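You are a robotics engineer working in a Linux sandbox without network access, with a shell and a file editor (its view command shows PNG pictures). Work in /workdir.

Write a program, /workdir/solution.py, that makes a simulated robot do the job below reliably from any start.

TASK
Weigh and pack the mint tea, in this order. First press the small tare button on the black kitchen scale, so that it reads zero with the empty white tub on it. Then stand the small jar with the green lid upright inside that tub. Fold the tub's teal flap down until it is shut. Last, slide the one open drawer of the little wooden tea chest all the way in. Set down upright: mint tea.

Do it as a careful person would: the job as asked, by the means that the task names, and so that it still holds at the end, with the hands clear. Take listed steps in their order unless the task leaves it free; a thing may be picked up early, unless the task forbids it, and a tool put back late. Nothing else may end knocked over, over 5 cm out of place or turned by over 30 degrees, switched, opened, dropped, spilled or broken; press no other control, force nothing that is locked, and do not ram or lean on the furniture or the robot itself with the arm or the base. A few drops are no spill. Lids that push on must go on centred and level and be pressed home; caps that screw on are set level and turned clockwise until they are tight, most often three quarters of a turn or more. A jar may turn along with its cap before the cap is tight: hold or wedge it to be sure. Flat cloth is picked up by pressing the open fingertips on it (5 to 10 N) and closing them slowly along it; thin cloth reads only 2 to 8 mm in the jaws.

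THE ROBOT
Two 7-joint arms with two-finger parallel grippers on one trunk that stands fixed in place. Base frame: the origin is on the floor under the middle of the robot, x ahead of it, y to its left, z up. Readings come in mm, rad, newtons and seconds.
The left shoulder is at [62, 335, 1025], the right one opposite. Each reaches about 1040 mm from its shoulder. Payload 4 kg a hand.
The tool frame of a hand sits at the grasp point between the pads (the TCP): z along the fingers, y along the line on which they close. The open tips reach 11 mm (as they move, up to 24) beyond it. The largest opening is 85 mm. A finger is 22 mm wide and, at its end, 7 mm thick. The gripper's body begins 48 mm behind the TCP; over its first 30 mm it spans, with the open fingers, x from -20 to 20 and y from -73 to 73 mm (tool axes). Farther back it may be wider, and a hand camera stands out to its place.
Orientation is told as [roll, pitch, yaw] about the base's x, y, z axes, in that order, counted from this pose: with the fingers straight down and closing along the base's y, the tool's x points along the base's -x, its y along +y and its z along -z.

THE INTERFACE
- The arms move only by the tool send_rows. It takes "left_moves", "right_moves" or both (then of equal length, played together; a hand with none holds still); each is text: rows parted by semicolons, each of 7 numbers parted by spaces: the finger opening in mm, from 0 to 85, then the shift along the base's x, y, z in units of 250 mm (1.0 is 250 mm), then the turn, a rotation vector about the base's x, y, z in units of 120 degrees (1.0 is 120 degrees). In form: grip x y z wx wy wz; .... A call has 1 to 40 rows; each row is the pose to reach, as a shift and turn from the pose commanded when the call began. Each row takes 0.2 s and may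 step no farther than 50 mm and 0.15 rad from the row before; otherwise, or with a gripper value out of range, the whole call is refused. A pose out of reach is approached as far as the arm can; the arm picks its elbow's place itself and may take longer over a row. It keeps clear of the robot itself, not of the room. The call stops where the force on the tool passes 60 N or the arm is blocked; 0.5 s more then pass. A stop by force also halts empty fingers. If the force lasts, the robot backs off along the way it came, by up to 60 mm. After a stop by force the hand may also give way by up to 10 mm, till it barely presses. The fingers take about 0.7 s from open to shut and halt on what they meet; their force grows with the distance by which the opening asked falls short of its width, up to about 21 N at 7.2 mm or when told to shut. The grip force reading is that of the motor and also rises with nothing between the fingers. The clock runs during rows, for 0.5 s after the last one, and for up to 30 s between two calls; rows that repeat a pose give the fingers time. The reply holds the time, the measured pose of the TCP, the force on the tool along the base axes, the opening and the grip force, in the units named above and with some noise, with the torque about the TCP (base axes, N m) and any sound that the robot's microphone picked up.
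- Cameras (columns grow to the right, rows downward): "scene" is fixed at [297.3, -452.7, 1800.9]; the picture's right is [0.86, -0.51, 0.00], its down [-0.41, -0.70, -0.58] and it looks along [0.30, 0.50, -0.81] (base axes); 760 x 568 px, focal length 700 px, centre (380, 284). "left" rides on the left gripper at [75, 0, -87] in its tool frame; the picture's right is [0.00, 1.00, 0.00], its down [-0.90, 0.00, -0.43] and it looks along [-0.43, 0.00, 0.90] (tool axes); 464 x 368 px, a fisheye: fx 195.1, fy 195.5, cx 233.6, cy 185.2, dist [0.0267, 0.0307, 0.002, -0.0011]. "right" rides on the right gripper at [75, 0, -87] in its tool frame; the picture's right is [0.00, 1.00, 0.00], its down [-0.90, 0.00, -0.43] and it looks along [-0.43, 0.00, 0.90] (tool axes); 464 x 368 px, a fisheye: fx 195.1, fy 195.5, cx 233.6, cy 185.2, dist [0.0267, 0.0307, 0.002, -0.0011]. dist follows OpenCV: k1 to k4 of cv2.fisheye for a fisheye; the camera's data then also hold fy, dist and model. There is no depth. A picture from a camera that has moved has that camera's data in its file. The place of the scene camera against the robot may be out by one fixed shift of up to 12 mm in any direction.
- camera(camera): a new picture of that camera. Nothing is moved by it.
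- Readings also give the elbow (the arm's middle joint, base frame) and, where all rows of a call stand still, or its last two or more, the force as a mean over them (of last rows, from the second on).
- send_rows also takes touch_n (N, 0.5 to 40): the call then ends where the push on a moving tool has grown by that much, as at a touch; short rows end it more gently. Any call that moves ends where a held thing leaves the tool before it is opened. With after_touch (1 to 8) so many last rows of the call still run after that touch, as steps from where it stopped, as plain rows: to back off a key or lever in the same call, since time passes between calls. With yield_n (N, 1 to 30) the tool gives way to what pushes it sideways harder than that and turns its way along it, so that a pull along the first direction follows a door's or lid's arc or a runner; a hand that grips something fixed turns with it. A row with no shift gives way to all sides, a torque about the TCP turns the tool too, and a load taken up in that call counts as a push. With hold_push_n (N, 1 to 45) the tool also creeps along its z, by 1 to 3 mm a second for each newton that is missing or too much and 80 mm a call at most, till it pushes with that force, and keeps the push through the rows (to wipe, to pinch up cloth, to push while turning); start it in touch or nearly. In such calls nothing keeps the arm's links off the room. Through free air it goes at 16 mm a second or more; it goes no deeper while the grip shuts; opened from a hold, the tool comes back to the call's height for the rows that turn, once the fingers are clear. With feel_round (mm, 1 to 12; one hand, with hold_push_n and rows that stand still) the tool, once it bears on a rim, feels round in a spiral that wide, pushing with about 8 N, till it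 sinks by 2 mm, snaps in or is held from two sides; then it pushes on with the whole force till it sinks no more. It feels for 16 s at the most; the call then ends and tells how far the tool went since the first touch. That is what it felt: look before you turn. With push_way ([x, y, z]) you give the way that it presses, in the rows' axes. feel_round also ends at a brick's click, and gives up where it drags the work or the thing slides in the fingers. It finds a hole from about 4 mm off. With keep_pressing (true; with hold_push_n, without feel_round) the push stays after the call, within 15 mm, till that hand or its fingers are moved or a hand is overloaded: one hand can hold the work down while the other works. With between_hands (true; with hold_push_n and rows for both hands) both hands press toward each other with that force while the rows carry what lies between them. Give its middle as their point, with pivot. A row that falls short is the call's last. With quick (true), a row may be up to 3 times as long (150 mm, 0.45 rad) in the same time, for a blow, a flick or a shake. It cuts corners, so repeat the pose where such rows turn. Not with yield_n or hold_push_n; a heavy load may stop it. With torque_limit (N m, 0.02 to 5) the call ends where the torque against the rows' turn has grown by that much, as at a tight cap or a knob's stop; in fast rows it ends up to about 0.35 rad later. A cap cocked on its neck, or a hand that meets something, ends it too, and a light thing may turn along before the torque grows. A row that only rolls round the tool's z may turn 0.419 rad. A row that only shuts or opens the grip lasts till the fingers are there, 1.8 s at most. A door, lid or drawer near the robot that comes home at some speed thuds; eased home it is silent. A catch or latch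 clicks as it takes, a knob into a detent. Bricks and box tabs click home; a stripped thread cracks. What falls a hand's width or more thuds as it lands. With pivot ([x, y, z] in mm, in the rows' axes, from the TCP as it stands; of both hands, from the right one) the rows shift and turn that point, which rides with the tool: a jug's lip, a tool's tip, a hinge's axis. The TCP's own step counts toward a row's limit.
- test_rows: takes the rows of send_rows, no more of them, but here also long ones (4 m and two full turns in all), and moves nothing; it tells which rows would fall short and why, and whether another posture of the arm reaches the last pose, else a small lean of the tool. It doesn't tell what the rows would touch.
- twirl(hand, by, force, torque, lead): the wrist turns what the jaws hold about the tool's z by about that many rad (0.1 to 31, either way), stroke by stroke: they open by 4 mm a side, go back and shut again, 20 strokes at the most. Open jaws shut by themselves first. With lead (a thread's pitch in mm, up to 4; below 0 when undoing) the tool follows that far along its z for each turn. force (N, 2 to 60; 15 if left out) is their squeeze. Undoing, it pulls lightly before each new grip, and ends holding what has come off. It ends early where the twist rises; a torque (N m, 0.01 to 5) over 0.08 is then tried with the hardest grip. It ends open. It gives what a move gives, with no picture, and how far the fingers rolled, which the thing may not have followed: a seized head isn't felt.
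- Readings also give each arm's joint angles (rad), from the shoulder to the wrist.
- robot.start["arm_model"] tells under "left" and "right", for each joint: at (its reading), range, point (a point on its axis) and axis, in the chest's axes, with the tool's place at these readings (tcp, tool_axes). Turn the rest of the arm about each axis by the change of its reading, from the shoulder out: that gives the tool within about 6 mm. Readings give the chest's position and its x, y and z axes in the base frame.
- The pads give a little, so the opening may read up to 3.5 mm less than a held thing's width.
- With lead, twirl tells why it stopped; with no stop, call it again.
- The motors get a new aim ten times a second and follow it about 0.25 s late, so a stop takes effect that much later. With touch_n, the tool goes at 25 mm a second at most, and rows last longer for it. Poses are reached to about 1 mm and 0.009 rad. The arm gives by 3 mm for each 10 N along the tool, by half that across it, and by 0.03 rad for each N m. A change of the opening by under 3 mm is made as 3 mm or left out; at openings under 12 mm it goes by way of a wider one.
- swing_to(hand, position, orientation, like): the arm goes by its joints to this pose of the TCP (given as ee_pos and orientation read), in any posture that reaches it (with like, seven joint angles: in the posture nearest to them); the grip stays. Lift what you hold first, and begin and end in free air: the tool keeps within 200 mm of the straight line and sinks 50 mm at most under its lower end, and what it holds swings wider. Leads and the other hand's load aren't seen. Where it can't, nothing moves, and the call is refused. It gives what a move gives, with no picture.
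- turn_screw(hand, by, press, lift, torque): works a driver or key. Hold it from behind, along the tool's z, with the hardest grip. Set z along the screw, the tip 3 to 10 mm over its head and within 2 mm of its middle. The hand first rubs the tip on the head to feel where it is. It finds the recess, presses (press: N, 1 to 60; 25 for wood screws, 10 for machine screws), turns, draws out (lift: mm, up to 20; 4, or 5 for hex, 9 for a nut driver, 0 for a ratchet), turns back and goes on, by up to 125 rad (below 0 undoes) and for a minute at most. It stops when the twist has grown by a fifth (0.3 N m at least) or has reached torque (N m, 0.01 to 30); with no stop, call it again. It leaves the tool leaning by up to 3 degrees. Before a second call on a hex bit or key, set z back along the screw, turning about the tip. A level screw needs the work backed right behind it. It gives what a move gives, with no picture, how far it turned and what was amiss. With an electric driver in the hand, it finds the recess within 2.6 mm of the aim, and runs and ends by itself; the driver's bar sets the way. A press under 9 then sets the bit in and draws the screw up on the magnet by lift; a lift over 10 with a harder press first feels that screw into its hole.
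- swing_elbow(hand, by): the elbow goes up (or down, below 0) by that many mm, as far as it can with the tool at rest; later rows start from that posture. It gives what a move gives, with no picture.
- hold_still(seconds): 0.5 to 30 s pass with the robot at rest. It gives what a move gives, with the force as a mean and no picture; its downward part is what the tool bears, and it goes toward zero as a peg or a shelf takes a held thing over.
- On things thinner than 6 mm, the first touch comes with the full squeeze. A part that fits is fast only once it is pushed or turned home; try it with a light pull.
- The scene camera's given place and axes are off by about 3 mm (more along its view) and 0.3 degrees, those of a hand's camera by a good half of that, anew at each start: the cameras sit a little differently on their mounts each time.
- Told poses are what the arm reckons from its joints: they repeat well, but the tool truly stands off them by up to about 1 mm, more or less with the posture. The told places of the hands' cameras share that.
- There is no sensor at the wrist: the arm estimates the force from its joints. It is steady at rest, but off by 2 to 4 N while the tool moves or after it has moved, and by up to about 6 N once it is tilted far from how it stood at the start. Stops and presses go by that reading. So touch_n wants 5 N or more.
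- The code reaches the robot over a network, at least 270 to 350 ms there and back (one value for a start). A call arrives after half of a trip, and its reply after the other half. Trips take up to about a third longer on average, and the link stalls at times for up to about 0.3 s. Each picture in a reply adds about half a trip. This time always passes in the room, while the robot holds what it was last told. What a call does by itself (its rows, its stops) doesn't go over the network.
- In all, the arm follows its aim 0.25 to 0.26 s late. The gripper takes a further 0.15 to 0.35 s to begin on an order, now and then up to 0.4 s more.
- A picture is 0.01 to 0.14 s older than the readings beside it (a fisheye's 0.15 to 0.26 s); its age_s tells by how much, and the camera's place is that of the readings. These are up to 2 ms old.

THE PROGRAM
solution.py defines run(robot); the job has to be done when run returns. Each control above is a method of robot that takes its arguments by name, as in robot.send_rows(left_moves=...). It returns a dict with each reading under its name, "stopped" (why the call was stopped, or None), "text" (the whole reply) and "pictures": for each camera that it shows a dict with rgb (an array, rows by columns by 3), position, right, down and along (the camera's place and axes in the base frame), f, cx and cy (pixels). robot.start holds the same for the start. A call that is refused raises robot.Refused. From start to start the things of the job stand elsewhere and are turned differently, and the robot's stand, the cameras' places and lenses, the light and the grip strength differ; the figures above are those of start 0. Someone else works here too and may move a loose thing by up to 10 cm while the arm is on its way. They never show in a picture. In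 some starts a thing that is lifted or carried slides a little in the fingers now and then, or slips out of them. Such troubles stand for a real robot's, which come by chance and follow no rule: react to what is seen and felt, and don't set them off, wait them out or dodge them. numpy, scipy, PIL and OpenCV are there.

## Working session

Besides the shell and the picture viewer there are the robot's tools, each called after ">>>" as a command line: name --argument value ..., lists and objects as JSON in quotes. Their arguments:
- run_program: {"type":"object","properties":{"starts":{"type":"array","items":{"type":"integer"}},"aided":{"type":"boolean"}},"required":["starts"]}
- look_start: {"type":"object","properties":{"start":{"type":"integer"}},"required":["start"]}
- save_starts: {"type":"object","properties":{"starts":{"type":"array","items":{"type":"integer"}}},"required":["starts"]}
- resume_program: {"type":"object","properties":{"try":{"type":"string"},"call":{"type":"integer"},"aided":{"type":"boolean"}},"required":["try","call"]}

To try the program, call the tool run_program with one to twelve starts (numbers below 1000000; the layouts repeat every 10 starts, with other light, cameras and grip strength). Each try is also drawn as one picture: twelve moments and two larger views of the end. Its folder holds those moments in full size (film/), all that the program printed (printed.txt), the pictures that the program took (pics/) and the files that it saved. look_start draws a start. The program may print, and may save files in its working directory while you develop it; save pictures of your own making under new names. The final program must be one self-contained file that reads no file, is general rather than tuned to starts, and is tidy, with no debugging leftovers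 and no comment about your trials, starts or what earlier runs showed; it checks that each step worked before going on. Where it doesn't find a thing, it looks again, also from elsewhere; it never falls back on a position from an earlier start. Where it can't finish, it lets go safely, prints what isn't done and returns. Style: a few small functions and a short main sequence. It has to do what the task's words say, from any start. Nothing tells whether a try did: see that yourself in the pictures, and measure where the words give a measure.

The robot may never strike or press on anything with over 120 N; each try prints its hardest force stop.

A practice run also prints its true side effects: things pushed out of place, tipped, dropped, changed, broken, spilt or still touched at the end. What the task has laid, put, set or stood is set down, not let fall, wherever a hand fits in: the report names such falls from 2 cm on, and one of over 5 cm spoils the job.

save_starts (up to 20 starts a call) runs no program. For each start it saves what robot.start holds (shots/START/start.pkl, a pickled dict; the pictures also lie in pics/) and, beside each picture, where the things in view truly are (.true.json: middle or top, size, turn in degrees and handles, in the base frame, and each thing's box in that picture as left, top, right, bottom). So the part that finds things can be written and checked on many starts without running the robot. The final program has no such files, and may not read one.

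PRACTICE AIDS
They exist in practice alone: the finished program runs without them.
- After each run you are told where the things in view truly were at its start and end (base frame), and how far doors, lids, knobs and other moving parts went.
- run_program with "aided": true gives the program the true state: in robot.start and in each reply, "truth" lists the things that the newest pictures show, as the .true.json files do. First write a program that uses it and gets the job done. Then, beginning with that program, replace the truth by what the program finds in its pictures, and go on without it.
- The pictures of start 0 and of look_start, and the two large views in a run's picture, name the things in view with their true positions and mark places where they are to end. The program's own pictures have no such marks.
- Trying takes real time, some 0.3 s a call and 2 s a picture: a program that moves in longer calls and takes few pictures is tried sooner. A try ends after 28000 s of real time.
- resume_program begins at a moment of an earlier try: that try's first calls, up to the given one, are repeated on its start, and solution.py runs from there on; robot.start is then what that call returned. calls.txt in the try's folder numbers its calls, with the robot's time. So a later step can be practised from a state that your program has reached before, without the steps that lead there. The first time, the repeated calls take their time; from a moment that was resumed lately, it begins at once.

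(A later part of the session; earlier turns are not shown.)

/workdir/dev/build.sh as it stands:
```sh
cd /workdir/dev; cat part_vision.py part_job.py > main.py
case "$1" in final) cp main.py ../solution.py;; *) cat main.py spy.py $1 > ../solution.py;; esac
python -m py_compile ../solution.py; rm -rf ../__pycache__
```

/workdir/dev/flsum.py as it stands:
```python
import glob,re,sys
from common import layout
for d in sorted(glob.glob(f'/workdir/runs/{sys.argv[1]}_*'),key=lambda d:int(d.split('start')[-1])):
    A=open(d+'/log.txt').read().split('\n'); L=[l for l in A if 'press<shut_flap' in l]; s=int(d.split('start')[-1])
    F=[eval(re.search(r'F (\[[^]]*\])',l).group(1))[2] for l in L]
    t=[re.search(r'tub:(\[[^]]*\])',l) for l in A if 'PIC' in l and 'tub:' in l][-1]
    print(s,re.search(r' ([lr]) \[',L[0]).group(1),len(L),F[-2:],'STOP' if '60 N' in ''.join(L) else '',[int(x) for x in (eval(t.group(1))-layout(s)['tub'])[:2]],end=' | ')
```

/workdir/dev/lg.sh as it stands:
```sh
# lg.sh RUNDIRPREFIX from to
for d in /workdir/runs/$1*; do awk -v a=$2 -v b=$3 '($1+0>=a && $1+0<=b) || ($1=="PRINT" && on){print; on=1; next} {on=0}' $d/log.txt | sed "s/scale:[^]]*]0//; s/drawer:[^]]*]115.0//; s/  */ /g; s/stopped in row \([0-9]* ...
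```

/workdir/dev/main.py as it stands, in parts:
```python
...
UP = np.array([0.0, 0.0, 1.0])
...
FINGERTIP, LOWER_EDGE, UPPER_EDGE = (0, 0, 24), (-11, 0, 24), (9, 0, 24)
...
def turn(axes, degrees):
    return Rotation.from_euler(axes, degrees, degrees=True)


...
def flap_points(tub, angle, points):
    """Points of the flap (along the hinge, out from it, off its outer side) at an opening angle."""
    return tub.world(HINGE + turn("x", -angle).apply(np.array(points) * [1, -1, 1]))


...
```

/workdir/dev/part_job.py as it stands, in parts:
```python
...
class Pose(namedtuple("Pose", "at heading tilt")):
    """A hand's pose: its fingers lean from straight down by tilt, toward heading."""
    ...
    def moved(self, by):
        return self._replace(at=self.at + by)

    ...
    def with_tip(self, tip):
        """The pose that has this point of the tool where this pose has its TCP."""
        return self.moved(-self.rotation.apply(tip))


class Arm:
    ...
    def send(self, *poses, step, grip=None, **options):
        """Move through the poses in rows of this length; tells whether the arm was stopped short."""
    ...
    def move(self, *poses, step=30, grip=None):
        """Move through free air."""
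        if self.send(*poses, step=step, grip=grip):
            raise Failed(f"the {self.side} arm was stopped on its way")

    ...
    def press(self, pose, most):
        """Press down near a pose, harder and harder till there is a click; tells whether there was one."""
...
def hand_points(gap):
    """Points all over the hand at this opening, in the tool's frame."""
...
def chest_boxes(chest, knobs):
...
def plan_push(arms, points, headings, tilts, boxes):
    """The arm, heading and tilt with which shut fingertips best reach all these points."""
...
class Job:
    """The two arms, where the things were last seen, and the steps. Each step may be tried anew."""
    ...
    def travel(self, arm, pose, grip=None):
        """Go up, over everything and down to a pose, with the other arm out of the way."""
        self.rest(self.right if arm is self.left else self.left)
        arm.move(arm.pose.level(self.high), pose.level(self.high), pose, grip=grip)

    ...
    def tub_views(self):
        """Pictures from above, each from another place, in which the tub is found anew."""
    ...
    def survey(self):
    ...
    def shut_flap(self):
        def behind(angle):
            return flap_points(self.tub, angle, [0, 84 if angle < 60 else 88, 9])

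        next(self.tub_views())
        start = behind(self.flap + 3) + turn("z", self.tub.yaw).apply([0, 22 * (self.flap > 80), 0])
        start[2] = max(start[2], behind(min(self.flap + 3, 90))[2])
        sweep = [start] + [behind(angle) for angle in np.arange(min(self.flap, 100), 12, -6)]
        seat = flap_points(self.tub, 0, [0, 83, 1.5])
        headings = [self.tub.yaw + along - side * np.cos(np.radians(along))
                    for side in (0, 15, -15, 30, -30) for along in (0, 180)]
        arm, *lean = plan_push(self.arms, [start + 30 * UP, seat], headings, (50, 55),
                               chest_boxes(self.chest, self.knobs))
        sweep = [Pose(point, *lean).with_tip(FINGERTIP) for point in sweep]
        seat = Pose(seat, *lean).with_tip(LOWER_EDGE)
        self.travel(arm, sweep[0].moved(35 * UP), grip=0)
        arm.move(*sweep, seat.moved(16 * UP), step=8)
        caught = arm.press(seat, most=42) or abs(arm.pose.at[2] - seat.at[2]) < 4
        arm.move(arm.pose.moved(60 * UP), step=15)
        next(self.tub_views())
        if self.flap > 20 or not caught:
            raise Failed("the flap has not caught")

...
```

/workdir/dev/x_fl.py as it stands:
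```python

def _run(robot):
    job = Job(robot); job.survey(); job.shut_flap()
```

>>> run_program --starts '[21,29,34,100,102,3,103,33]' --aided true

```text
start 21: the program ran to its end; ended at 83 s after 30 calls; force stops 0; side effects: none; picture: runs/020_start21/film.png
truly, at the start (base frame, mm): kitchen scale tare button middle [594.0, -127.0, 959.0], slid to -0.0 (shut 0.0, open 2.0); mint tea jar middle [766.0, 144.0, 966.0], turned 147.0 degrees; dummy keeper tub top [698.0, -72.0, 961.0], turned 0.0 degrees; dummy keeper lid middle [698.0, -14.0, 1071.0], turned to 105.0 degrees (shut 0.0, open 105.0); mint tea drawer middle [846.0, 50.0, 972.0], slid to 115.0 (shut 0.0, open 115.0)
truly, at the end (base frame, mm): kitchen scale tare button middle [594.0, -127.0, 959.0], slid to -0.0 (shut 0.0, open 2.0); mint tea jar middle [766.0, 144.0, 966.0], turned 147.0 degrees; dummy keeper tub top [699.0, -69.0, 961.0], turned -1.0 degrees; dummy keeper lid middle [699.0, -75.0, 1021.0], turned to -0.0 degrees (shut 0.0, open 105.0); mint tea drawer middle [846.0, 50.0, 972.0], slid to 115.0 (shut 0.0, open 115.0); dummy keeper tub middle [699.0, -69.0, 988.0], turned -1.0 degrees; kitchen scale middle [680.0, -72.0, 949.0], turned -90.0 degrees; berry tea jar middle [950.0, -52.0, 1062.0], turned -85.0 degrees; used tea mug middle [900.0, -209.0, 986.0], turned -90.0 degrees; berry tea drawer middle [961.0, -52.0, 1055.0], slid to 0.0 (shut 0.0, open 115.0); fennel tea jar middle [950.0, 50.0, 1062.0], turned -105.0 degrees; fennel tea drawer middle [961.0, 50.0, 1055.0], slid to 0.0 (shut 0.0, open 115.0); camomile tea drawer middle [961.0, -52.0, 972.0], slid to 0.0 (shut 0.0, open 115.0); used beaker middle [900.0, -342.0, 985.0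], turned -90.0 degrees; alarm battery flap middle [1044.0, -210.0, 1220.0], turned to 0.0 degrees (shut 0.0, open 150.0); rooibos tea jar middle [950.0, 152.0, 1062.0], turned -98.0 degrees
truly, parts that move: kitchen scale tare button slides from 0 (shut) to 2 (open) mm: -0 at the start, -0 to -0 on the way, -0 at the end; dummy keeper lid turns from 0 (shut) to 105 (open) degrees: 105 at the start, -0 to 105 on the way, -0 at the end; mint tea drawer slides from 0 (shut) to 115 (open) mm: 115 at the start, 115 to 115 on the way, 115 at the end; baby jar carousel turns from 0 (shut) to 360 (open) degrees: -0 at the start, -0 to -0 on the way, -0 at the end; berry tea drawer slides from 0 (shut) to 115 (open) mm: 0 at the start, 0 to 0 on the way, 0 at the end; fennel tea drawer slides from 0 (shut) to 115 (open) mm: 0 at the start, 0 to 0 on the way, 0 at the end; camomile tea drawer slides from 0 (shut) to 115 (open) mm: 0 at the start, 0 to 0 on the way, 0 at the end; alarm battery flap turns from 0 (shut) to 150 (open) degrees: 0 at the start, 0 to 0 on the way, 0 at the end

start 29: the program crashed; ended at 66 s after 28 calls; force stops 0; side effects: cotton tub was pushed out of place; picture: runs/020_start29/film.png
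truly, at the start (base frame, mm): kitchen scale tare button middle [644.0, -162.0, 959.0], slid to -0.0 (shut 0.0, open 2.0); mint tea jar middle [561.0, 119.0, 966.0], turned 89.0 degrees; dummy keeper tub top [748.0, -107.0, 961.0], turned 0.0 degrees; dummy keeper lid middle [748.0, -49.0, 1071.0], turned to 105.0 degrees (shut 0.0, open 105.0); mint tea drawer middle [896.0, 50.0, 972.0], slid to 115.0 (shut 0.0, open 115.0)
truly, at the end (base frame, mm): kitchen scale tare button middle [644.0, -162.0, 959.0], slid to -0.0 (shut 0.0, open 2.0); mint tea jar middle [561.0, 119.0, 966.0], turned 89.0 degrees; dummy keeper tub top [778.0, -3.0, 956.0], turned -4.0 degrees; dummy keeper lid middle [777.0, 8.0, 1015.0], turned to -0.0 degrees (shut 0.0, open 105.0); mint tea drawer middle [896.0, 50.0, 972.0], slid to 114.5 (shut 0.0, open 115.0); kitchen scale middle [730.0, -107.0, 949.0], turned -90.0 degrees; dummy keeper tub middle [778.0, 4.0, 982.0], turned -4.0 degrees; used tea mug middle [950.0, -244.0, 986.0], turned -90.0 degrees; berry tea jar middle [1000.0, -52.0, 1062.0], turned -85.0 degrees; berry tea drawer middle [1011.0, -52.0, 1055.0], slid to 0.0 (shut 0.0, open 115.0); fennel tea jar middle [1000.0, 50.0, 1062.0], turned -105.0 degrees; camomile tea jar middle [1000.0, -52.0, 979.0], turned -88.0 degrees; fennel tea drawer middle [1011.0, 50.0, 1055.0], slid to 0.0 (shut 0.0, open 115.0); camomile tea drawer middle [1011.0, -52.0, 972.0], slid to 0.0 (shut 0.0, open 115.0); alarm battery flap middle [1094.0, -210.0, 1220.0], turned to 0.0 degrees (shut 0.0, open 150.0); used beaker middle [950.0, -377.0, 985.0], turned -90.0 degrees
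truly, parts that move: kitchen scale tare button slides from 0 (shut) to 2 (open) mm: -0 at the start, -0 to -0 on the way, -0 at the end; dummy keeper lid turns from 0 (shut) to 105 (open) degrees: 105 at the start, -0 to 105 on the way, -0 at the end; mint tea drawer slides from 0 (shut) to 115 (open) mm: 115 at the start, 114.5 to 115 on the way, 114.5 at the end; baby jar carousel turns from 0 (shut) to 360 (open) degrees: -0 at the start, -0 to -0 on the way, -0 at the end; berry tea drawer slides from 0 (shut) to 115 (open) mm: 0 at the start, 0 to 0 on the way, 0 at the end; fennel tea drawer slides from 0 (shut) to 115 (open) mm: 0 at the start, 0 to 0 on the way, 0 at the end; camomile tea drawer slides from 0 (shut) to 115 (open) mm: 0 at the start, 0 to 0 on the way, 0 at the end; alarm battery flap turns from 0 (shut) to 150 (open) degrees: 0 at the start, 0 to 0 on the way, 0 at the end
Traceback (most recent call last):
  File "solution.py", line 857, in run
    _run(_Spy(robot))
    ~~~~^^^^^^^^^^^^^
  File "solution.py", line 860, in _run
    job = Job(robot); job.survey(); job.shut_flap()
                                    ~~~~~~~~~~~~~^^
  File "solution.py", line 778, in shut_flap
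    raise Failed("the flap has not caught")
<run_path>.Failed: the flap has not caught

start 34: the program ran to its end; ended at 67 s after 28 calls; force stops 0; side effects: none; picture: runs/020_start34/film.png
truly, at the start (base frame, mm): kitchen scale tare button middle [594.0, -225.0, 959.0], slid to -0.0 (shut 0.0, open 2.0); mint tea jar middle [767.0, 48.0, 966.0], turned 138.0 degrees; dummy keeper tub top [698.0, -170.0, 961.0], turned 0.0 degrees; dummy keeper lid middle [698.0, -112.0, 1071.0], turned to 105.0 degrees (shut 0.0, open 105.0); mint tea drawer middle [846.0, 100.0, 972.0], slid to 115.0 (shut 0.0, open 115.0)
truly, at the end (base frame, mm): kitchen scale tare button middle [594.0, -225.0, 959.0], slid to -0.0 (shut 0.0, open 2.0); mint tea jar middle [767.0, 48.0, 966.0], turned 138.0 degrees; dummy keeper tub top [698.0, -167.0, 961.0], turned 0.0 degrees; dummy keeper lid middle [698.0, -173.0, 1021.0], turned to -0.0 degrees (shut 0.0, open 105.0); mint tea drawer middle [846.0, 100.0, 972.0], slid to 115.0 (shut 0.0, open 115.0); dummy keeper tub middle [698.0, -167.0, 988.0], turned 0.0 degrees; kitchen scale middle [680.0, -170.0, 949.0], turned -90.0 degrees; used tea mug middle [900.0, -307.0, 986.0], turned -90.0 degrees; berry tea jar middle [950.0, -2.0, 1062.0], turned -85.0 degrees; alarm battery flap middle [1044.0, -160.0, 1220.0], turned to 0.0 degrees (shut 0.0, open 150.0); berry tea drawer middle [961.0, -2.0, 1055.0], slid to 0.0 (shut 0.0, open 115.0); used beaker middle [900.0, -440.0, 985.0], turned -90.0 degrees; mango baby food middle [716.0, 366.0, 995.0], turned -18.0 degrees; baby jar carousel middle [740.0, 440.0, 969.0], turned to -0.0 degrees (shut 0.0, open 360.0); camomile tea jar middle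 [950.0, -2.0, 979.0], turned -88.0 degrees
truly, parts that move: kitchen scale tare button slides from 0 (shut) to 2 (open) mm: -0 at the start, -0 to -0 on the way, -0 at the end; dummy keeper lid turns from 0 (shut) to 105 (open) degrees: 105 at the start, -0 to 105 on the way, -0 at the end; mint tea drawer slides from 0 (shut) to 115 (open) mm: 115 at the start, 115 to 115 on the way, 115 at the end; baby jar carousel turns from 0 (shut) to 360 (open) degrees: -0 at the start, -0 to -0 on the way, -0 at the end; alarm battery flap turns from 0 (shut) to 150 (open) degrees: 0 at the start, 0 to 0 on the way, 0 at the end; berry tea drawer slides from 0 (shut) to 115 (open) mm: 0 at the start, 0 to 0 on the way, 0 at the end; fennel tea drawer slides from 0 (shut) to 115 (open) mm: 0 at the start, 0 to 0 on the way, 0 at the end; camomile tea drawer slides from 0 (shut) to 115 (open) mm: 0 at the start, 0 to 0 on the way, 0 at the end

start 100: the program ran to its end; ended at 63 s after 26 calls; force stops 0; side effects: none; picture: runs/020_start100/film.png
truly, at the start (base frame, mm): kitchen scale tare button middle [489.0, -235.0, 959.0], slid to -0.0 (shut 0.0, open 2.0); mint tea jar middle [662.0, 151.0, 966.0], turned -62.0 degrees; dummy keeper tub top [593.0, -180.0, 961.0], turned 0.0 degrees; dummy keeper lid middle [593.0, -122.0, 1071.0], turned to 105.0 degrees (shut 0.0, open 105.0); mint tea drawer middle [846.0, 50.0, 972.0], slid to 115.0 (shut 0.0, open 115.0); dummy keeper tub middle [593.0, -180.0, 988.0], turned 0.0 degrees; kitchen scale middle [575.0, -180.0, 949.0], turned -90.0 degrees
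truly, at the end (base frame, mm): kitchen scale tare button middle [489.0, -235.0, 959.0], slid to -0.0 (shut 0.0, open 2.0); mint tea jar middle [662.0, 151.0, 966.0], turned -62.0 degrees; dummy keeper tub top [593.0, -180.0, 961.0], turned 0.0 degrees; dummy keeper lid middle [593.0, -186.0, 1021.0], turned to -0.0 degrees (shut 0.0, open 105.0); mint tea drawer middle [846.0, 50.0, 972.0], slid to 115.0 (shut 0.0, open 115.0); dummy keeper tub middle [593.0, -180.0, 988.0], turned 0.0 degrees; kitchen scale middle [575.0, -180.0, 949.0], turned -90.0 degrees; used tea mug middle [795.0, -317.0, 986.0], turned -90.0 degrees; used beaker middle [795.0, -450.0, 985.0], turned -90.0 degrees; mango baby food middle [716.0, 316.0, 995.0], turned -18.0 degrees
truly, parts that move: kitchen scale tare button slides from 0 (shut) to 2 (open) mm: -0 at the start, -0 to -0 on the way, -0 at the end; dummy keeper lid turns from 0 (shut) to 105 (open) degrees: 105 at the start, -0 to 105 on the way, -0 at the end; mint tea drawer slides from 0 (shut) to 115 (open) mm: 115 at the start, 115 to 115 on the way, 115 at the end; baby jar carousel turns from 0 (shut) to 360 (open) degrees: -0 at the start, -0 to -0 on the way, -0 at the end; berry tea drawer slides from 0 (shut) to 115 (open) mm: 0 at the start, 0 to 0 on the way, 0 at the end; fennel tea drawer slides from 0 (shut) to 115 (open) mm: 0 at the start, 0 to 0 on the way, 0 at the end; camomile tea drawer slides from 0 (shut) to 115 (open) mm: 0 at the start, 0 to 0 on the way, 0 at the end

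start 102: the program ran to its end; ended at 80 s after 30 calls; force stops 0; side effects: none; picture: runs/020_start102/film.png
truly, at the start (base frame, mm): kitchen scale tare button middle [644.0, -9.0, 959.0], slid to -0.0 (shut 0.0, open 2.0); mint tea jar middle [571.0, 374.0, 966.0], turned 58.0 degrees; dummy keeper lid middle [748.0, 104.0, 1071.0], turned to 105.0 degrees (shut 0.0, open 105.0); mint tea drawer middle [896.0, 150.0, 972.0], slid to 115.0 (shut 0.0, open 115.0)
truly, at the end (base frame, mm): kitchen scale tare button middle [644.0, -9.0, 959.0], slid to -0.0 (shut 0.0, open 2.0); mint tea jar middle [571.0, 374.0, 966.0], turned 58.0 degrees; dummy keeper lid middle [751.0, 36.0, 1021.0], turned to -0.0 degrees (shut 0.0, open 105.0); mint tea drawer middle [896.0, 150.0, 972.0], slid to 115.0 (shut 0.0, open 115.0); dummy keeper tub middle [750.0, 42.0, 988.0], turned 1.0 degrees; kitchen scale middle [730.0, 46.0, 949.0], turned -90.0 degrees; berry tea jar middle [1000.0, 48.0, 1062.0], turned -85.0 degrees; used tea mug middle [950.0, -91.0, 986.0], turned -90.0 degrees; berry tea drawer middle [1011.0, 48.0, 1055.0], slid to 0.0 (shut 0.0, open 115.0); fennel tea jar middle [1000.0, 150.0, 1062.0], turned -105.0 degrees; fennel tea drawer middle [1011.0, 150.0, 1055.0], slid to 0.0 (shut 0.0, open 115.0); camomile tea jar middle [1000.0, 48.0, 979.0], turned -88.0 degrees; camomile tea drawer middle [1011.0, 48.0, 972.0], slid to 0.0 (shut 0.0, open 115.0); used beaker middle [950.0, -224.0, 985.0], turned -90.0 degrees; rooibos tea jar middle [1000.0, 252.0, 1062.0], turned -98.0 degrees; alarm battery flap middle [1094.0, -110.0, 1220.0], turned to 0.0 degrees (shut 0.0, open 150.0)
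truly, parts that move: kitchen scale tare button slides from 0 (shut) to 2 (open) mm: -0 at the start, -0 to -0 on the way, -0 at the end; dummy keeper lid turns from 0 (shut) to 105 (open) degrees: 105 at the start, -0 to 105 on the way, -0 at the end; mint tea drawer slides from 0 (shut) to 115 (open) mm: 115 at the start, 115 to 115 on the way, 115 at the end; baby jar carousel turns from 0 (shut) to 360 (open) degrees: -0 at the start, -0 to -0 on the way, -0 at the end; berry tea drawer slides from 0 (shut) to 115 (open) mm: 0 at the start, 0 to 0 on the way, 0 at the end; fennel tea drawer slides from 0 (shut) to 115 (open) mm: 0 at the start, 0 to 0 on the way, 0 at the end; camomile tea drawer slides from 0 (shut) to 115 (open) mm: 0 at the start, 0 to 0 on the way, 0 at the end; rooibos tea drawer slides from 0 (shut) to 115 (open) mm: 0 at the start, 0 to 0 on the way, 0 at the end

start 3: the program ran to its end; ended at 64 s after 25 calls; force stops 0; side effects: none; picture: runs/020_start3/film.png
truly, at the start (base frame, mm): kitchen scale tare button middle [538.0, -185.0, 959.0], slid to -0.0 (shut 0.0, open 2.0); mint tea jar middle [767.0, 3.0, 966.0], turned 67.0 degrees; dummy keeper lid middle [642.0, -72.0, 1071.0], turned to 105.0 degrees (shut 0.0, open 105.0); mint tea drawer middle [846.0, 100.0, 972.0], slid to 115.0 (shut 0.0, open 115.0); dummy keeper tub middle [642.0, -130.0, 988.0], turned 0.0 degrees; kitchen scale middle [624.0, -130.0, 949.0], turned -90.0 degrees
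truly, at the end (base frame, mm): kitchen scale tare button middle [538.0, -185.0, 959.0], slid to -0.0 (shut 0.0, open 2.0); mint tea jar middle [767.0, 3.0, 966.0], turned 67.0 degrees; dummy keeper tub top [642.0, -130.0, 961.0], turned 0.0 degrees; dummy keeper lid middle [642.0, -136.0, 1021.0], turned to -0.0 degrees (shut 0.0, open 105.0); mint tea drawer middle [846.0, 100.0, 972.0], slid to 115.0 (shut 0.0, open 115.0); dummy keeper tub middle [642.0, -130.0, 988.0], turned 0.0 degrees; kitchen scale middle [624.0, -130.0, 949.0], turned -90.0 degrees; used tea mug middle [844.0, -267.0, 986.0], turned -90.0 degrees; used beaker middle [844.0, -400.0, 985.0], turned -90.0 degrees; mango baby food middle [716.0, 366.0, 995.0], turned -18.0 degrees; baby jar carousel middle [740.0, 440.0, 969.0], turned to -0.0 degrees (shut 0.0, open 360.0); berry tea jar middle [950.0, -2.0, 1062.0], turned -85.0 degrees
truly, parts that move: kitchen scale tare button slides from 0 (shut) to 2 (open) mm: -0 at the start, -0 to -0 on the way, -0 at the end; dummy keeper lid turns from 0 (shut) to 105 (open) degrees: 105 at the start, -0 to 105 on the way, -0 at the end; mint tea drawer slides from 0 (shut) to 115 (open) mm: 115 at the start, 115 to 115 on the way, 115 at the end; baby jar carousel turns from 0 (shut) to 360 (open) degrees: -0 at the start, -0 to -0 on the way, -0 at the end; berry tea drawer slides from 0 (shut) to 115 (open) mm: 0 at the start, 0 to 0 on the way, 0 at the end; fennel tea drawer slides from 0 (shut) to 115 (open) mm: 0 at the start, 0 to 0 on the way, 0 at the end; camomile tea drawer slides from 0 (shut) to 115 (open) mm: 0 at the start, 0 to 0 on the way, 0 at the end

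start 103: the program ran to its end; ended at 61 s after 24 calls; force stops 0; side effects: none; picture: runs/020_start103/film.png
truly, at the start (base frame, mm): kitchen scale tare button middle [538.0, -185.0, 959.0], slid to -0.0 (shut 0.0, open 2.0); mint tea jar middle [767.0, 3.0, 966.0], turned 67.0 degrees; dummy keeper lid middle [642.0, -72.0, 1071.0], turned to 105.0 degrees (shut 0.0, open 105.0); mint tea drawer middle [846.0, 100.0, 972.0], slid to 115.0 (shut 0.0, open 115.0); dummy keeper tub middle [642.0, -130.0, 988.0], turned 0.0 degrees; kitchen scale middle [624.0, -130.0, 949.0], turned -90.0 degrees
truly, at the end (base frame, mm): kitchen scale tare button middle [538.0, -185.0, 959.0], slid to -0.0 (shut 0.0, open 2.0); mint tea jar middle [767.0, 3.0, 966.0], turned 67.0 degrees; dummy keeper tub top [642.0, -130.0, 961.0], turned 0.0 degrees; dummy keeper lid middle [642.0, -136.0, 1021.0], turned to -0.0 degrees (shut 0.0, open 105.0); mint tea drawer middle [846.0, 100.0, 972.0], slid to 115.0 (shut 0.0, open 115.0); dummy keeper tub middle [642.0, -130.0, 988.0], turned 0.0 degrees; kitchen scale middle [624.0, -130.0, 949.0], turned -90.0 degrees; used tea mug middle [844.0, -267.0, 986.0], turned -90.0 degrees; used beaker middle [844.0, -400.0, 985.0], turned -90.0 degrees; mango baby food middle [716.0, 366.0, 995.0], turned -18.0 degrees; berry tea jar middle [950.0, -2.0, 1062.0], turned -85.0 degrees; baby jar carousel middle [740.0, 440.0, 969.0], turned to -0.0 degrees (shut 0.0, open 360.0)
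truly, parts that move: kitchen scale tare button slides from 0 (shut) to 2 (open) mm: -0 at the start, -0 to -0 on the way, -0 at the end; dummy keeper lid turns from 0 (shut) to 105 (open) degrees: 105 at the start, -0 to 105 on the way, -0 at the end; mint tea drawer slides from 0 (shut) to 115 (open) mm: 115 at the start, 115 to 115 on the way, 115 at the end; baby jar carousel turns from 0 (shut) to 360 (open) degrees: -0 at the start, -0 to -0 on the way, -0 at the end; berry tea drawer slides from 0 (shut) to 115 (open) mm: 0 at the start, 0 to 0 on the way, 0 at the end; fennel tea drawer slides from 0 (shut) to 115 (open) mm: 0 at the start, 0 to 0 on the way, 0 at the end; camomile tea drawer slides from 0 (shut) to 115 (open) mm: 0 at the start, 0 to 0 on the way, 0 at the end

start 33: the program ran to its end; ended at 62 s after 25 calls; force stops 0; side effects: none; picture: runs/020_start33/film.png
truly, at the start (base frame, mm): kitchen scale tare button middle [538.0, -185.0, 959.0], slid to -0.0 (shut 0.0, open 2.0); mint tea jar middle [767.0, 3.0, 966.0], turned 67.0 degrees; dummy keeper tub top [642.0, -130.0, 961.0], turned 0.0 degrees; dummy keeper lid middle [642.0, -72.0, 1071.0], turned to 105.0 degrees (shut 0.0, open 105.0); mint tea drawer middle [846.0, 100.0, 972.0], slid to 115.0 (shut 0.0, open 115.0); dummy keeper tub middle [642.0, -130.0, 988.0], turned 0.0 degrees; kitchen scale middle [624.0, -130.0, 949.0], turned -90.0 degrees
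truly, at the end (base frame, mm): kitchen scale tare button middle [538.0, -185.0, 959.0], slid to -0.0 (shut 0.0, open 2.0); mint tea jar middle [767.0, 3.0, 966.0], turned 67.0 degrees; dummy keeper tub top [642.0, -130.0, 961.0], turned 0.0 degrees; dummy keeper lid middle [642.0, -136.0, 1021.0], turned to -0.0 degrees (shut 0.0, open 105.0); mint tea drawer middle [846.0, 100.0, 972.0], slid to 115.0 (shut 0.0, open 115.0); dummy keeper tub middle [642.0, -130.0, 988.0], turned 0.0 degrees; kitchen scale middle [624.0, -130.0, 949.0], turned -90.0 degrees; used tea mug middle [844.0, -267.0, 986.0], turned -90.0 degrees; used beaker middle [844.0, -400.0, 985.0], turned -90.0 degrees; mango baby food middle [716.0, 366.0, 995.0], turned -18.0 degrees; berry tea jar middle [950.0, -2.0, 1062.0], turned -85.0 degrees; baby jar carousel middle [740.0, 440.0, 969.0], turned to -0.0 degrees (shut 0.0, open 360.0); berry tea drawer middle [961.0, -2.0, 1055.0], slid to 0.0 (shut 0.0, open 115.0)
truly, parts that move: kitchen scale tare button slides from 0 (shut) to 2 (open) mm: -0 at the start, -0 to -0 on the way, -0 at the end; dummy keeper lid turns from 0 (shut) to 105 (open) degrees: 105 at the start, -0 to 105 on the way, -0 at the end; mint tea drawer slides from 0 (shut) to 115 (open) mm: 115 at the start, 115 to 115 on the way, 115 at the end; baby jar carousel turns from 0 (shut) to 360 (open) degrees: -0 at the start, -0 to -0 on the way, -0 at the end; berry tea drawer slides from 0 (shut) to 115 (open) mm: 0 at the start, 0 to 0 on the way, 0 at the end; fennel tea drawer slides from 0 (shut) to 115 (open) mm: 0 at the start, 0 to 0 on the way, 0 at the end; camomile tea drawer slides from 0 (shut) to 115 (open) mm: 0 at the start, 0 to 0 on the way, 0 at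 the end
```

```bash
cd /workdir/dev && python flsum.py 020
```

```text
3 r 7 [16.2, 16.2]  [0, 0] | 21 l 11 [18.1, 18.0]  [1, 3] | 29 r 10 [17.0, -5.6]  [30, 111] | 33 r 7 [14.5, 15.6]  [0, 0] | 34 r 10 [19.2, 17.2]  [0, 3] | 100 r 8 [15.4, 15.1]  [0, 0] | 102 l 11 [19.2, 18.8]  [2, -4] | 103 r 6 [10.1, 9.4]  [0, 0] | 
```

```bash
cd /workdir/dev && sed -i 's/seat = flap_points(self.tub, 0, \[0, 83, 1.5\])/seat = flap_points(self.tub, 0, [0, 62, 1.5])/' part_job.py && grep -n "seat" part_job.py && bash lg.sh 020_start29 12 26 | sed 's/ q \[.*//' | cut -c1-140; bash build.sh x_fl.py
```

```text
487:        seat = flap_points(self.tub, 0, [0, 62, 1.5])
490:        arm, *lean = plan_push(self.arms, [start + 30 * UP, seat], headings, (50, 55),
493:        seat = Pose(seat, *lean).with_tip(LOWER_EDGE)
495:        arm.move(*sweep, seat.moved(16 * UP), step=8)
496:        caught = arm.press(seat, most=42) or abs(arm.pose.at[2] - seat.at[2]) < 4
12 PIC 5 right look_down<tub_views<shut_flap<_run jar:[561,119,966]0 lid:[748,-49,1071]105.0 tub:[748,-107,988]0
13 36.1 tr<shut_flap<_run r [729.1,-2.8,1159.2] h-1 t50 F [-2.1,-0.5,-0.3] g 0.0
14 44.9 move<shut_flap<_run r [737.3,-144.5,1059.7] h0 t50 F [-1.2,0.4,-1.1] g 0.0
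15 47.5 feel<press<shut_flap<_run r [737.0,-144.6,1051.1] h0 t50 F [-2.4,0.0,2.0] g 0.0 ["touch8]
16 48.7 press<shut_flap<_run r [737.0,-144.7,1050.9] h0 t50 F [-2.5,-0.4,3.6] g 0.0
17 49.9 press<shut_flap<_run r [737.0,-144.7,1050.6] h0 t50 F [-2.3,0.1,6.0] g 0.0
18 51.1 press<shut_flap<_run r [737.2,-144.6,1050.3] h0 t50 F [-3.2,-0.2,7.8] g 0.0
19 52.3 press<shut_flap<_run r [737.1,-144.6,1050.0] h0 t51 F [-1.6,-0.5,9.9] g 0.0
20 53.5 press<shut_flap<_run r [737.2,-144.6,1049.8] h0 t51 F [-3.5,-1.0,11.5] g 0.0
21 54.7 press<shut_flap<_run r [736.7,-144.4,1049.7] h-0 t51 F [-1.6,-1.5,14.1] g 0.0
22 56.0 press<shut_flap<_run r [737.0,-144.4,1049.6] h-0 t51 F [-2.1,-1.8,15.0] g 0.0
23 57.2 press<shut_flap<_run r [736.9,-144.4,1049.3] h-0 t51 F [-3.3,-2.3,17.0] g 0.0
24 58.4 press<shut_flap<_run r [733.9,-145.2,1024.2] h0 t48 F [-0.7,-0.2,-5.6] g 0.0 ['heard: click']
25 60.0 move<shut_flap<_run r [736.2,-144.6,1092.6] h-0 t50 F [-1.0,1.5,-2.4] g 0.0
26 63.2 tr<look_down<tub_views<shut_flap<_run r [678.4,-146.7,1205.7] h9 t32 F [-0.7,1.4,-1.7] g 0.0
```

>>> run_program --starts '[21,29,34,102]' --aided true

```text
start 21: the program ran to its end; ended at 88 s after 34 calls; force stops 1, the hardest at 60 N; side effects: none; picture: runs/021_start21/film.png
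truly, at the start (base frame, mm): kitchen scale tare button middle [594.0, -127.0, 959.0], slid to -0.0 (shut 0.0, open 2.0); mint tea jar middle [766.0, 144.0, 966.0], turned 147.0 degrees; dummy keeper tub top [698.0, -72.0, 961.0], turned 0.0 degrees; dummy keeper lid middle [698.0, -14.0, 1071.0], turned to 105.0 degrees (shut 0.0, open 105.0); mint tea drawer middle [846.0, 50.0, 972.0], slid to 115.0 (shut 0.0, open 115.0)
truly, at the end (base frame, mm): kitchen scale tare button middle [594.0, -127.0, 959.0], slid to -0.0 (shut 0.0, open 2.0); mint tea jar middle [766.0, 144.0, 966.0], turned 147.0 degrees; dummy keeper lid middle [706.0, -85.0, 1021.0], turned to -0.0 degrees (shut 0.0, open 105.0); mint tea drawer middle [846.0, 50.0, 972.0], slid to 115.0 (shut 0.0, open 115.0); dummy keeper tub middle [707.0, -79.0, 988.0], turned -2.0 degrees; kitchen scale middle [680.0, -72.0, 949.0], turned -90.0 degrees; berry tea jar middle [950.0, -52.0, 1062.0], turned -85.0 degrees; used tea mug middle [900.0, -209.0, 986.0], turned -90.0 degrees; berry tea drawer middle [961.0, -52.0, 1055.0], slid to 0.0 (shut 0.0, open 115.0); fennel tea jar middle [950.0, 50.0, 1062.0], turned -105.0 degrees; fennel tea drawer middle [961.0, 50.0, 1055.0], slid to 0.0 (shut 0.0, open 115.0); camomile tea drawer middle [961.0, -52.0, 972.0], slid to 0.0 (shut 0.0, open 115.0); used beaker middle [900.0, -342.0, 985.0], turned -90.0 degrees; alarm battery flap middle [1044.0, -210.0, 1220.0], turned to 0.0 degrees (shut 0.0, open 150.0); rooibos tea jar middle [950.0, 152.0, 1062.0], turned -98.0 degrees; pine tea chest middle [990.0, 50.0, 1027.0], turned -90.0 degrees
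truly, parts that move: kitchen scale tare button slides from 0 (shut) to 2 (open) mm: -0 at the start, -0 to -0 on the way, -0 at the end; dummy keeper lid turns from 0 (shut) to 105 (open) degrees: 105 at the start, -0 to 105 on the way, -0 at the end; mint tea drawer slides from 0 (shut) to 115 (open) mm: 115 at the start, 115 to 115 on the way, 115 at the end; baby jar carousel turns from 0 (shut) to 360 (open) degrees: -0 at the start, -0 to -0 on the way, -0 at the end; berry tea drawer slides from 0 (shut) to 115 (open) mm: 0 at the start, 0 to 0 on the way, 0 at the end; fennel tea drawer slides from 0 (shut) to 115 (open) mm: 0 at the start, 0 to 0 on the way, 0 at the end; camomile tea drawer slides from 0 (shut) to 115 (open) mm: 0 at the start, 0 to 0 on the way, 0 at the end; alarm battery flap turns from 0 (shut) to 150 (open) degrees: 0 at the start, 0 to 0 on the way, 0 at the end

start 29: the program ran to its end; ended at 71 s after 32 calls; force stops 1, the hardest at 99 N; side effects: cotton tub was pushed out of place; picture: runs/021_start29/film.png
truly, at the start (base frame, mm): kitchen scale tare button middle [644.0, -162.0, 959.0], slid to -0.0 (shut 0.0, open 2.0); mint tea jar middle [561.0, 119.0, 966.0], turned 89.0 degrees; dummy keeper tub top [748.0, -107.0, 961.0], turned 0.0 degrees; dummy keeper lid middle [748.0, -49.0, 1071.0], turned to 105.0 degrees (shut 0.0, open 105.0); mint tea drawer middle [896.0, 50.0, 972.0], slid to 115.0 (shut 0.0, open 115.0)
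truly, at the end (base frame, mm): kitchen scale tare button middle [644.0, -162.0, 959.0], slid to -0.0 (shut 0.0, open 2.0); mint tea jar middle [561.0, 119.0, 966.0], turned 89.0 degrees; dummy keeper tub top [878.0, -65.0, 954.0], turned 13.0 degrees; dummy keeper lid middle [890.0, -71.0, 1013.0], turned to -0.0 degrees (shut 0.0, open 105.0); mint tea drawer middle [896.0, 50.0, 972.0], slid to 115.0 (shut 0.0, open 115.0); kitchen scale middle [730.0, -107.0, 949.0], turned -90.0 degrees; dummy keeper tub middle [883.0, -65.0, 981.0], turned 13.0 degrees; used tea mug middle [950.0, -244.0, 986.0], turned -90.0 degrees; berry tea jar middle [1000.0, -52.0, 1062.0], turned -85.0 degrees; berry tea drawer middle [1011.0, -52.0, 1055.0], slid to 0.0 (shut 0.0, open 115.0); fennel tea jar middle [1000.0, 50.0, 1062.0], turned -105.0 degrees; camomile tea jar middle [1000.0, -52.0, 979.0], turned -88.0 degrees; fennel tea drawer middle [1011.0, 50.0, 1055.0], slid to 0.1 (shut 0.0, open 115.0); camomile tea drawer middle [1011.0, -52.0, 972.0], slid to 0.0 (shut 0.0, open 115.0); alarm battery flap middle [1094.0, -210.0, 1220.0], turned to 0.0 degrees (shut 0.0, open 150.0); used beaker middle [950.0, -377.0, 985.0], turned -90.0 degrees
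truly, parts that move: kitchen scale tare button slides from 0 (shut) to 2 (open) mm: -0 at the start, -0 to -0 on the way, -0 at the end; dummy keeper lid turns from 0 (shut) to 105 (open) degrees: 105 at the start, 0 to 105 on the way, -0 at the end; mint tea drawer slides from 0 (shut) to 115 (open) mm: 115 at the start, 115 to 115 on the way, 115 at the end; baby jar carousel turns from 0 (shut) to 360 (open) degrees: -0 at the start, -0 to -0 on the way, -0 at the end; berry tea drawer slides from 0 (shut) to 115 (open) mm: 0 at the start, 0 to 0 on the way, 0 at the end; fennel tea drawer slides from 0 (shut) to 115 (open) mm: 0 at the start, 0 to 0.1 on the way, 0.1 at the end; camomile tea drawer slides from 0 (shut) to 115 (open) mm: 0 at the start, 0 to 0 on the way, 0 at the end; alarm battery flap turns from 0 (shut) to 150 (open) degrees: 0 at the start, 0 to 0 on the way, 0 at the end

start 34: the program crashed; ended at 66 s after 28 calls; force stops 0; side effects: none; picture: runs/021_start34/film.png
truly, at the start (base frame, mm): kitchen scale tare button middle [594.0, -225.0, 959.0], slid to -0.0 (shut 0.0, open 2.0); mint tea jar middle [767.0, 48.0, 966.0], turned 138.0 degrees; dummy keeper tub top [698.0, -170.0, 961.0], turned 0.0 degrees; dummy keeper lid middle [698.0, -112.0, 1071.0], turned to 105.0 degrees (shut 0.0, open 105.0); mint tea drawer middle [846.0, 100.0, 972.0], slid to 115.0 (shut 0.0, open 115.0)
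truly, at the end (base frame, mm): kitchen scale tare button middle [594.0, -225.0, 959.0], slid to -0.0 (shut 0.0, open 2.0); mint tea jar middle [767.0, 48.0, 966.0], turned 138.0 degrees; dummy keeper tub top [709.0, -158.0, 961.0], turned 5.0 degrees; dummy keeper lid middle [710.0, -164.0, 1021.0], turned to -0.0 degrees (shut 0.0, open 105.0); mint tea drawer middle [846.0, 100.0, 972.0], slid to 115.0 (shut 0.0, open 115.0); dummy keeper tub middle [709.0, -158.0, 988.0], turned 5.0 degrees; kitchen scale middle [680.0, -170.0, 949.0], turned -90.0 degrees; used tea mug middle [900.0, -307.0, 986.0], turned -90.0 degrees; berry tea jar middle [950.0, -2.0, 1062.0], turned -85.0 degrees; berry tea drawer middle [961.0, -2.0, 1055.0], slid to 0.0 (shut 0.0, open 115.0); camomile tea jar middle [950.0, -2.0, 979.0], turned -88.0 degrees; used beaker middle [900.0, -440.0, 985.0], turned -90.0 degrees; camomile tea drawer middle [961.0, -2.0, 972.0], slid to 0.0 (shut 0.0, open 115.0); alarm battery flap middle [1044.0, -160.0, 1220.0], turned to 0.0 degrees (shut 0.0, open 150.0); fennel tea jar middle [950.0, 100.0, 1062.0], turned -105.0 degrees; fennel tea drawer middle [961.0, 100.0, 1055.0], slid to 0.0 (shut 0.0, open 115.0)
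truly, parts that move: kitchen scale tare button slides from 0 (shut) to 2 (open) mm: -0 at the start, -0 to -0 on the way, -0 at the end; dummy keeper lid turns from 0 (shut) to 105 (open) degrees: 105 at the start, -0 to 105 on the way, -0 at the end; mint tea drawer slides from 0 (shut) to 115 (open) mm: 115 at the start, 115 to 115 on the way, 115 at the end; baby jar carousel turns from 0 (shut) to 360 (open) degrees: -0 at the start, -0 to -0 on the way, -0 at the end; alarm battery flap turns from 0 (shut) to 150 (open) degrees: 0 at the start, 0 to 0 on the way, 0 at the end; berry tea drawer slides from 0 (shut) to 115 (open) mm: 0 at the start, 0 to 0 on the way, 0 at the end; fennel tea drawer slides from 0 (shut) to 115 (open) mm: 0 at the start, 0 to 0 on the way, 0 at the end; camomile tea drawer slides from 0 (shut) to 115 (open) mm: 0 at the start, 0 to 0 on the way, 0 at the end
Traceback (most recent call last):
  File "solution.py", line 857, in run
    _run(_Spy(robot))
    ~~~~^^^^^^^^^^^^^
  File "solution.py", line 860, in _run
    job = Job(robot); job.survey(); job.shut_flap()
                                    ~~~~~~~~~~~~~^^
  File "solution.py", line 775, in shut_flap
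    arm.move(arm.pose.moved(60 * UP), step=15)
    ~~~~~~~~^^^^^^^^^^^^^^^^^^^^^^^^^^^^^^^^^^
  File "solution.py", line 365, in move
    raise Failed(f"the {self.side} arm was stopped on its way")
<run_path>.Failed: the right arm was stopped on its way

start 102: the program ran to its end; ended at 84 s after 34 calls; force stops 0; side effects: none; picture: runs/021_start102/film.png
truly, at the start (base frame, mm): kitchen scale tare button middle [644.0, -9.0, 959.0], slid to -0.0 (shut 0.0, open 2.0); mint tea jar middle [571.0, 374.0, 966.0], turned 58.0 degrees; dummy keeper lid middle [748.0, 104.0, 1071.0], turned to 105.0 degrees (shut 0.0, open 105.0); mint tea drawer middle [896.0, 150.0, 972.0], slid to 115.0 (shut 0.0, open 115.0)
truly, at the end (base frame, mm): kitchen scale tare button middle [644.0, -9.0, 959.0], slid to -0.0 (shut 0.0, open 2.0); mint tea jar middle [571.0, 374.0, 966.0], turned 58.0 degrees; dummy keeper lid middle [766.0, 34.0, 1021.0], turned to -0.0 degrees (shut 0.0, open 105.0); mint tea drawer middle [896.0, 150.0, 972.0], slid to 115.0 (shut 0.0, open 115.0); dummy keeper tub middle [765.0, 40.0, 988.0], turned 6.0 degrees; kitchen scale middle [730.0, 46.0, 949.0], turned -90.0 degrees; berry tea jar middle [1000.0, 48.0, 1062.0], turned -85.0 degrees; used tea mug middle [950.0, -91.0, 986.0], turned -90.0 degrees; berry tea drawer middle [1011.0, 48.0, 1055.0], slid to 0.0 (shut 0.0, open 115.0); fennel tea jar middle [1000.0, 150.0, 1062.0], turned -105.0 degrees; fennel tea drawer middle [1011.0, 150.0, 1055.0], slid to 0.0 (shut 0.0, open 115.0); camomile tea jar middle [1000.0, 48.0, 979.0], turned -88.0 degrees; camomile tea drawer middle [1011.0, 48.0, 972.0], slid to 0.0 (shut 0.0, open 115.0); used beaker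 middle [950.0, -224.0, 985.0], turned -90.0 degrees; rooibos tea jar middle [1000.0, 252.0, 1062.0], turned -98.0 degrees; alarm battery flap middle [1094.0, -110.0, 1220.0], turned to 0.0 degrees (shut 0.0, open 150.0)
truly, parts that move: kitchen scale tare button slides from 0 (shut) to 2 (open) mm: -0 at the start, -0 to -0 on the way, -0 at the end; dummy keeper lid turns from 0 (shut) to 105 (open) degrees: 105 at the start, -0 to 105 on the way, -0 at the end; mint tea drawer slides from 0 (shut) to 115 (open) mm: 115 at the start, 115 to 115 on the way, 115 at the end; baby jar carousel turns from 0 (shut) to 360 (open) degrees: -0 at the start, -0 to -0 on the way, -0 at the end; berry tea drawer slides from 0 (shut) to 115 (open) mm: 0 at the start, 0 to 0 on the way, 0 at the end; fennel tea drawer slides from 0 (shut) to 115 (open) mm: 0 at the start, 0 to 0 on the way, 0 at the end; camomile tea drawer slides from 0 (shut) to 115 (open) mm: 0 at the start, 0 to 0 on the way, 0 at the end; rooibos tea drawer slides from 0 (shut) to 115 (open) mm: 0 at the start, 0 to 0 on the way, 0 at the end
```

```bash
cd /workdir/dev && python flsum.py 021
```

```text
21 l 14 [23.9, 3.9] STOP [9, -7] | 29 r 13 [23.5, -10.7]  [135, 42] | 34 r 12 [21.9, 30.7]  [0, 0] | 102 l 14 [24.2, 25.5]  [17, -6] | 
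```

```bash
cd /workdir/dev && for s in 34 29 21; do grep "shut_flap" ../runs/021_start$s/log.txt | grep -A2 -B1 "click" | sed 's/<shut_flap<_run//; s/ q \[.*//' | cut -c1-260; echo; done; for d in ../runs/011_*; do echo -n "$d: "; grep -c "60 N\|limit" $d/log.txt | tr '\n' ' '; grep "press<shut_flap\|shut_flap" $d/log.txt | grep -o "F \[[^]]*\]" | tail -5 | tr '\n' ' '; grep -o "tub:\[[^]]*\]" $d/log.txt | sed -n '1p;$p' | tr '\n' ' '; echo; done
```

```text
26 62.6 press r [688.6,-188.1,1048.1] h-0 t52 F [-1.3,-3.1,21.9] g 0.0  
27 63.9 press r [691.5,-211.3,1046.5] h-2 t50 F [5.5,-16.2,30.7] g 0.0 ['heard: click'] 
28 65.5 move r [687.8,-188.4,1086.8] h0 t50 F [2.2,-0.2,1.2] g 0.0  

27 63.1 press r [737.5,-123.7,1048.3] h-1 t52 F [-5.9,-0.2,23.5] g 0.0  
28 64.4 press r [750.8,-110.4,1072.8] h3 t59 F [-1.4,-4.7,-10.7] g 0.0 ['heard: click','stopped in row 2 (right hand): f passed its limit at 99 N (the readings are from after the stop); the commanded pose is now the me'] 
29 66.0 move r [762.3,-107.8,1183.1] h0 t62 F [-0.1,-1.2,-0.4] g 0.0  
30 69.3 move<travel<look_down<tub_views r [677.9,-146.7,1205.2] h8 t32 F [0.1,1.1,0.3] g 0.0  

29 72.5 press l [688.4,-88.5,1048.3] h1 t52 F [-1.1,3.2,23.9] g 0.0  
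30 74.1 press l [688.1,-90.2,1047.3] h1 t51 F [-0.1,1.7,3.9] g 0.0 ['heard: click','stopped in row 2 (left hand): f passed its limit at 60 N (the readings are from after the stop); the commanded pose is now the mea'] 
31 75.8 move l [687.7,-91.5,1106.5] h1 t51 F [0.2,2.0,0.7] g 0.0  
32 82.3 move<rest<travel<look_down<tub_views l [379.7,519.5,1209.9] h-0 t25 F [0.5,0.1,1.2] g 0.0  

../runs/011_start13: 0 F [-1.6,-0.6,17.4] F [-3.1,1.2,17.7] F [-0.4,0.8,0.9] F [-1.1,0.9,1.9] F [-0.6,0.8,1.7] tub:[642,-130,988] tub:[642,-129,988] 
../runs/011_start14: 0 F [-2.6,3.4,9.5] F [-7.6,2.1,12.7] F [-2.6,2.6,1.1] F [-2.0,1.3,1.5] F [-1.9,1.3,1.4] tub:[698,-170,988] tub:[698,-170,988] 
../runs/011_start15: 0 
../runs/011_start16: 0 
../runs/011_start17: 0 tub:[615,-130,988] tub:[615,-130,988] 
../runs/011_start18: 0 F [-0.2,-2.8,6.8] F [-1.3,-2.6,5.0] F [-0.3,-1.1,-2.0] F [1.3,-1.2,-1.9] F [1.1,-1.3,-1.8] tub:[616,-130,988] tub:[615,-129,988] 
../runs/011_start19: 0 F [-0.4,-0.1,9.0] F [-2.3,1.2,9.3] F [0.1,1.3,-0.7] F [-1.1,-1.4,-0.6] F [-1.1,-1.5,-0.5] tub:[748,-107,988] tub:[749,-108,988] 
```

```bash
cd /workdir/dev && sed -i 's/\[0, 62, 1.5\])/[0, 83, 1.5])/' part_job.py && cat > x_fl.py <<'E'

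def _run(robot):
    job = Job(robot); job.survey(); self = job
    def behind(angle):
        return flap_points(self.tub, angle, [0, 84 if angle < 60 else 88, 9])
    next(self.tub_views())
    start = behind(self.flap + 3) + turn("z", self.tub.yaw).apply([0, 22 * (self.flap > 80), 0])
    start[2] = max(start[2], behind(min(self.flap + 3, 90))[2])
    sweep = [start] + [behind(angle) for angle in np.arange(min(self.flap, 100), 12, -6)]
    seat = flap_points(self.tub, 0, [0, LEVER, 1.5])
    arm, *lean = plan_push(self.arms, [start + 30 * UP, seat], [self.tub.yaw], (50, 55), chest_boxes(self.chest, self.knobs))
    sweep = [Pose(point, *lean).with_tip(FINGERTIP) for point in sweep]
    seat = Pose(seat, HEADING, TILT).with_tip((-11, 0, hand_points(GAP)[:, 2].max()))
    self.travel(arm, sweep[0].moved(35 * UP), grip=0)
    arm.move(*sweep, step=8)
    arm.move(seat.moved(30 * UP), grip=GAP); arm.move(seat.moved(16 * UP))
    def shut_flap():
        arm.press(seat, most=42)
        arm.send(arm.pose.moved(60 * UP), step=15)
    shut_flap()
    robot.camera(camera='scene')
LEVER, HEADING, TILT, GAP = 83, 0, 26, 0
E
bash build.sh x_fl.py
```

```text
(no output)
```

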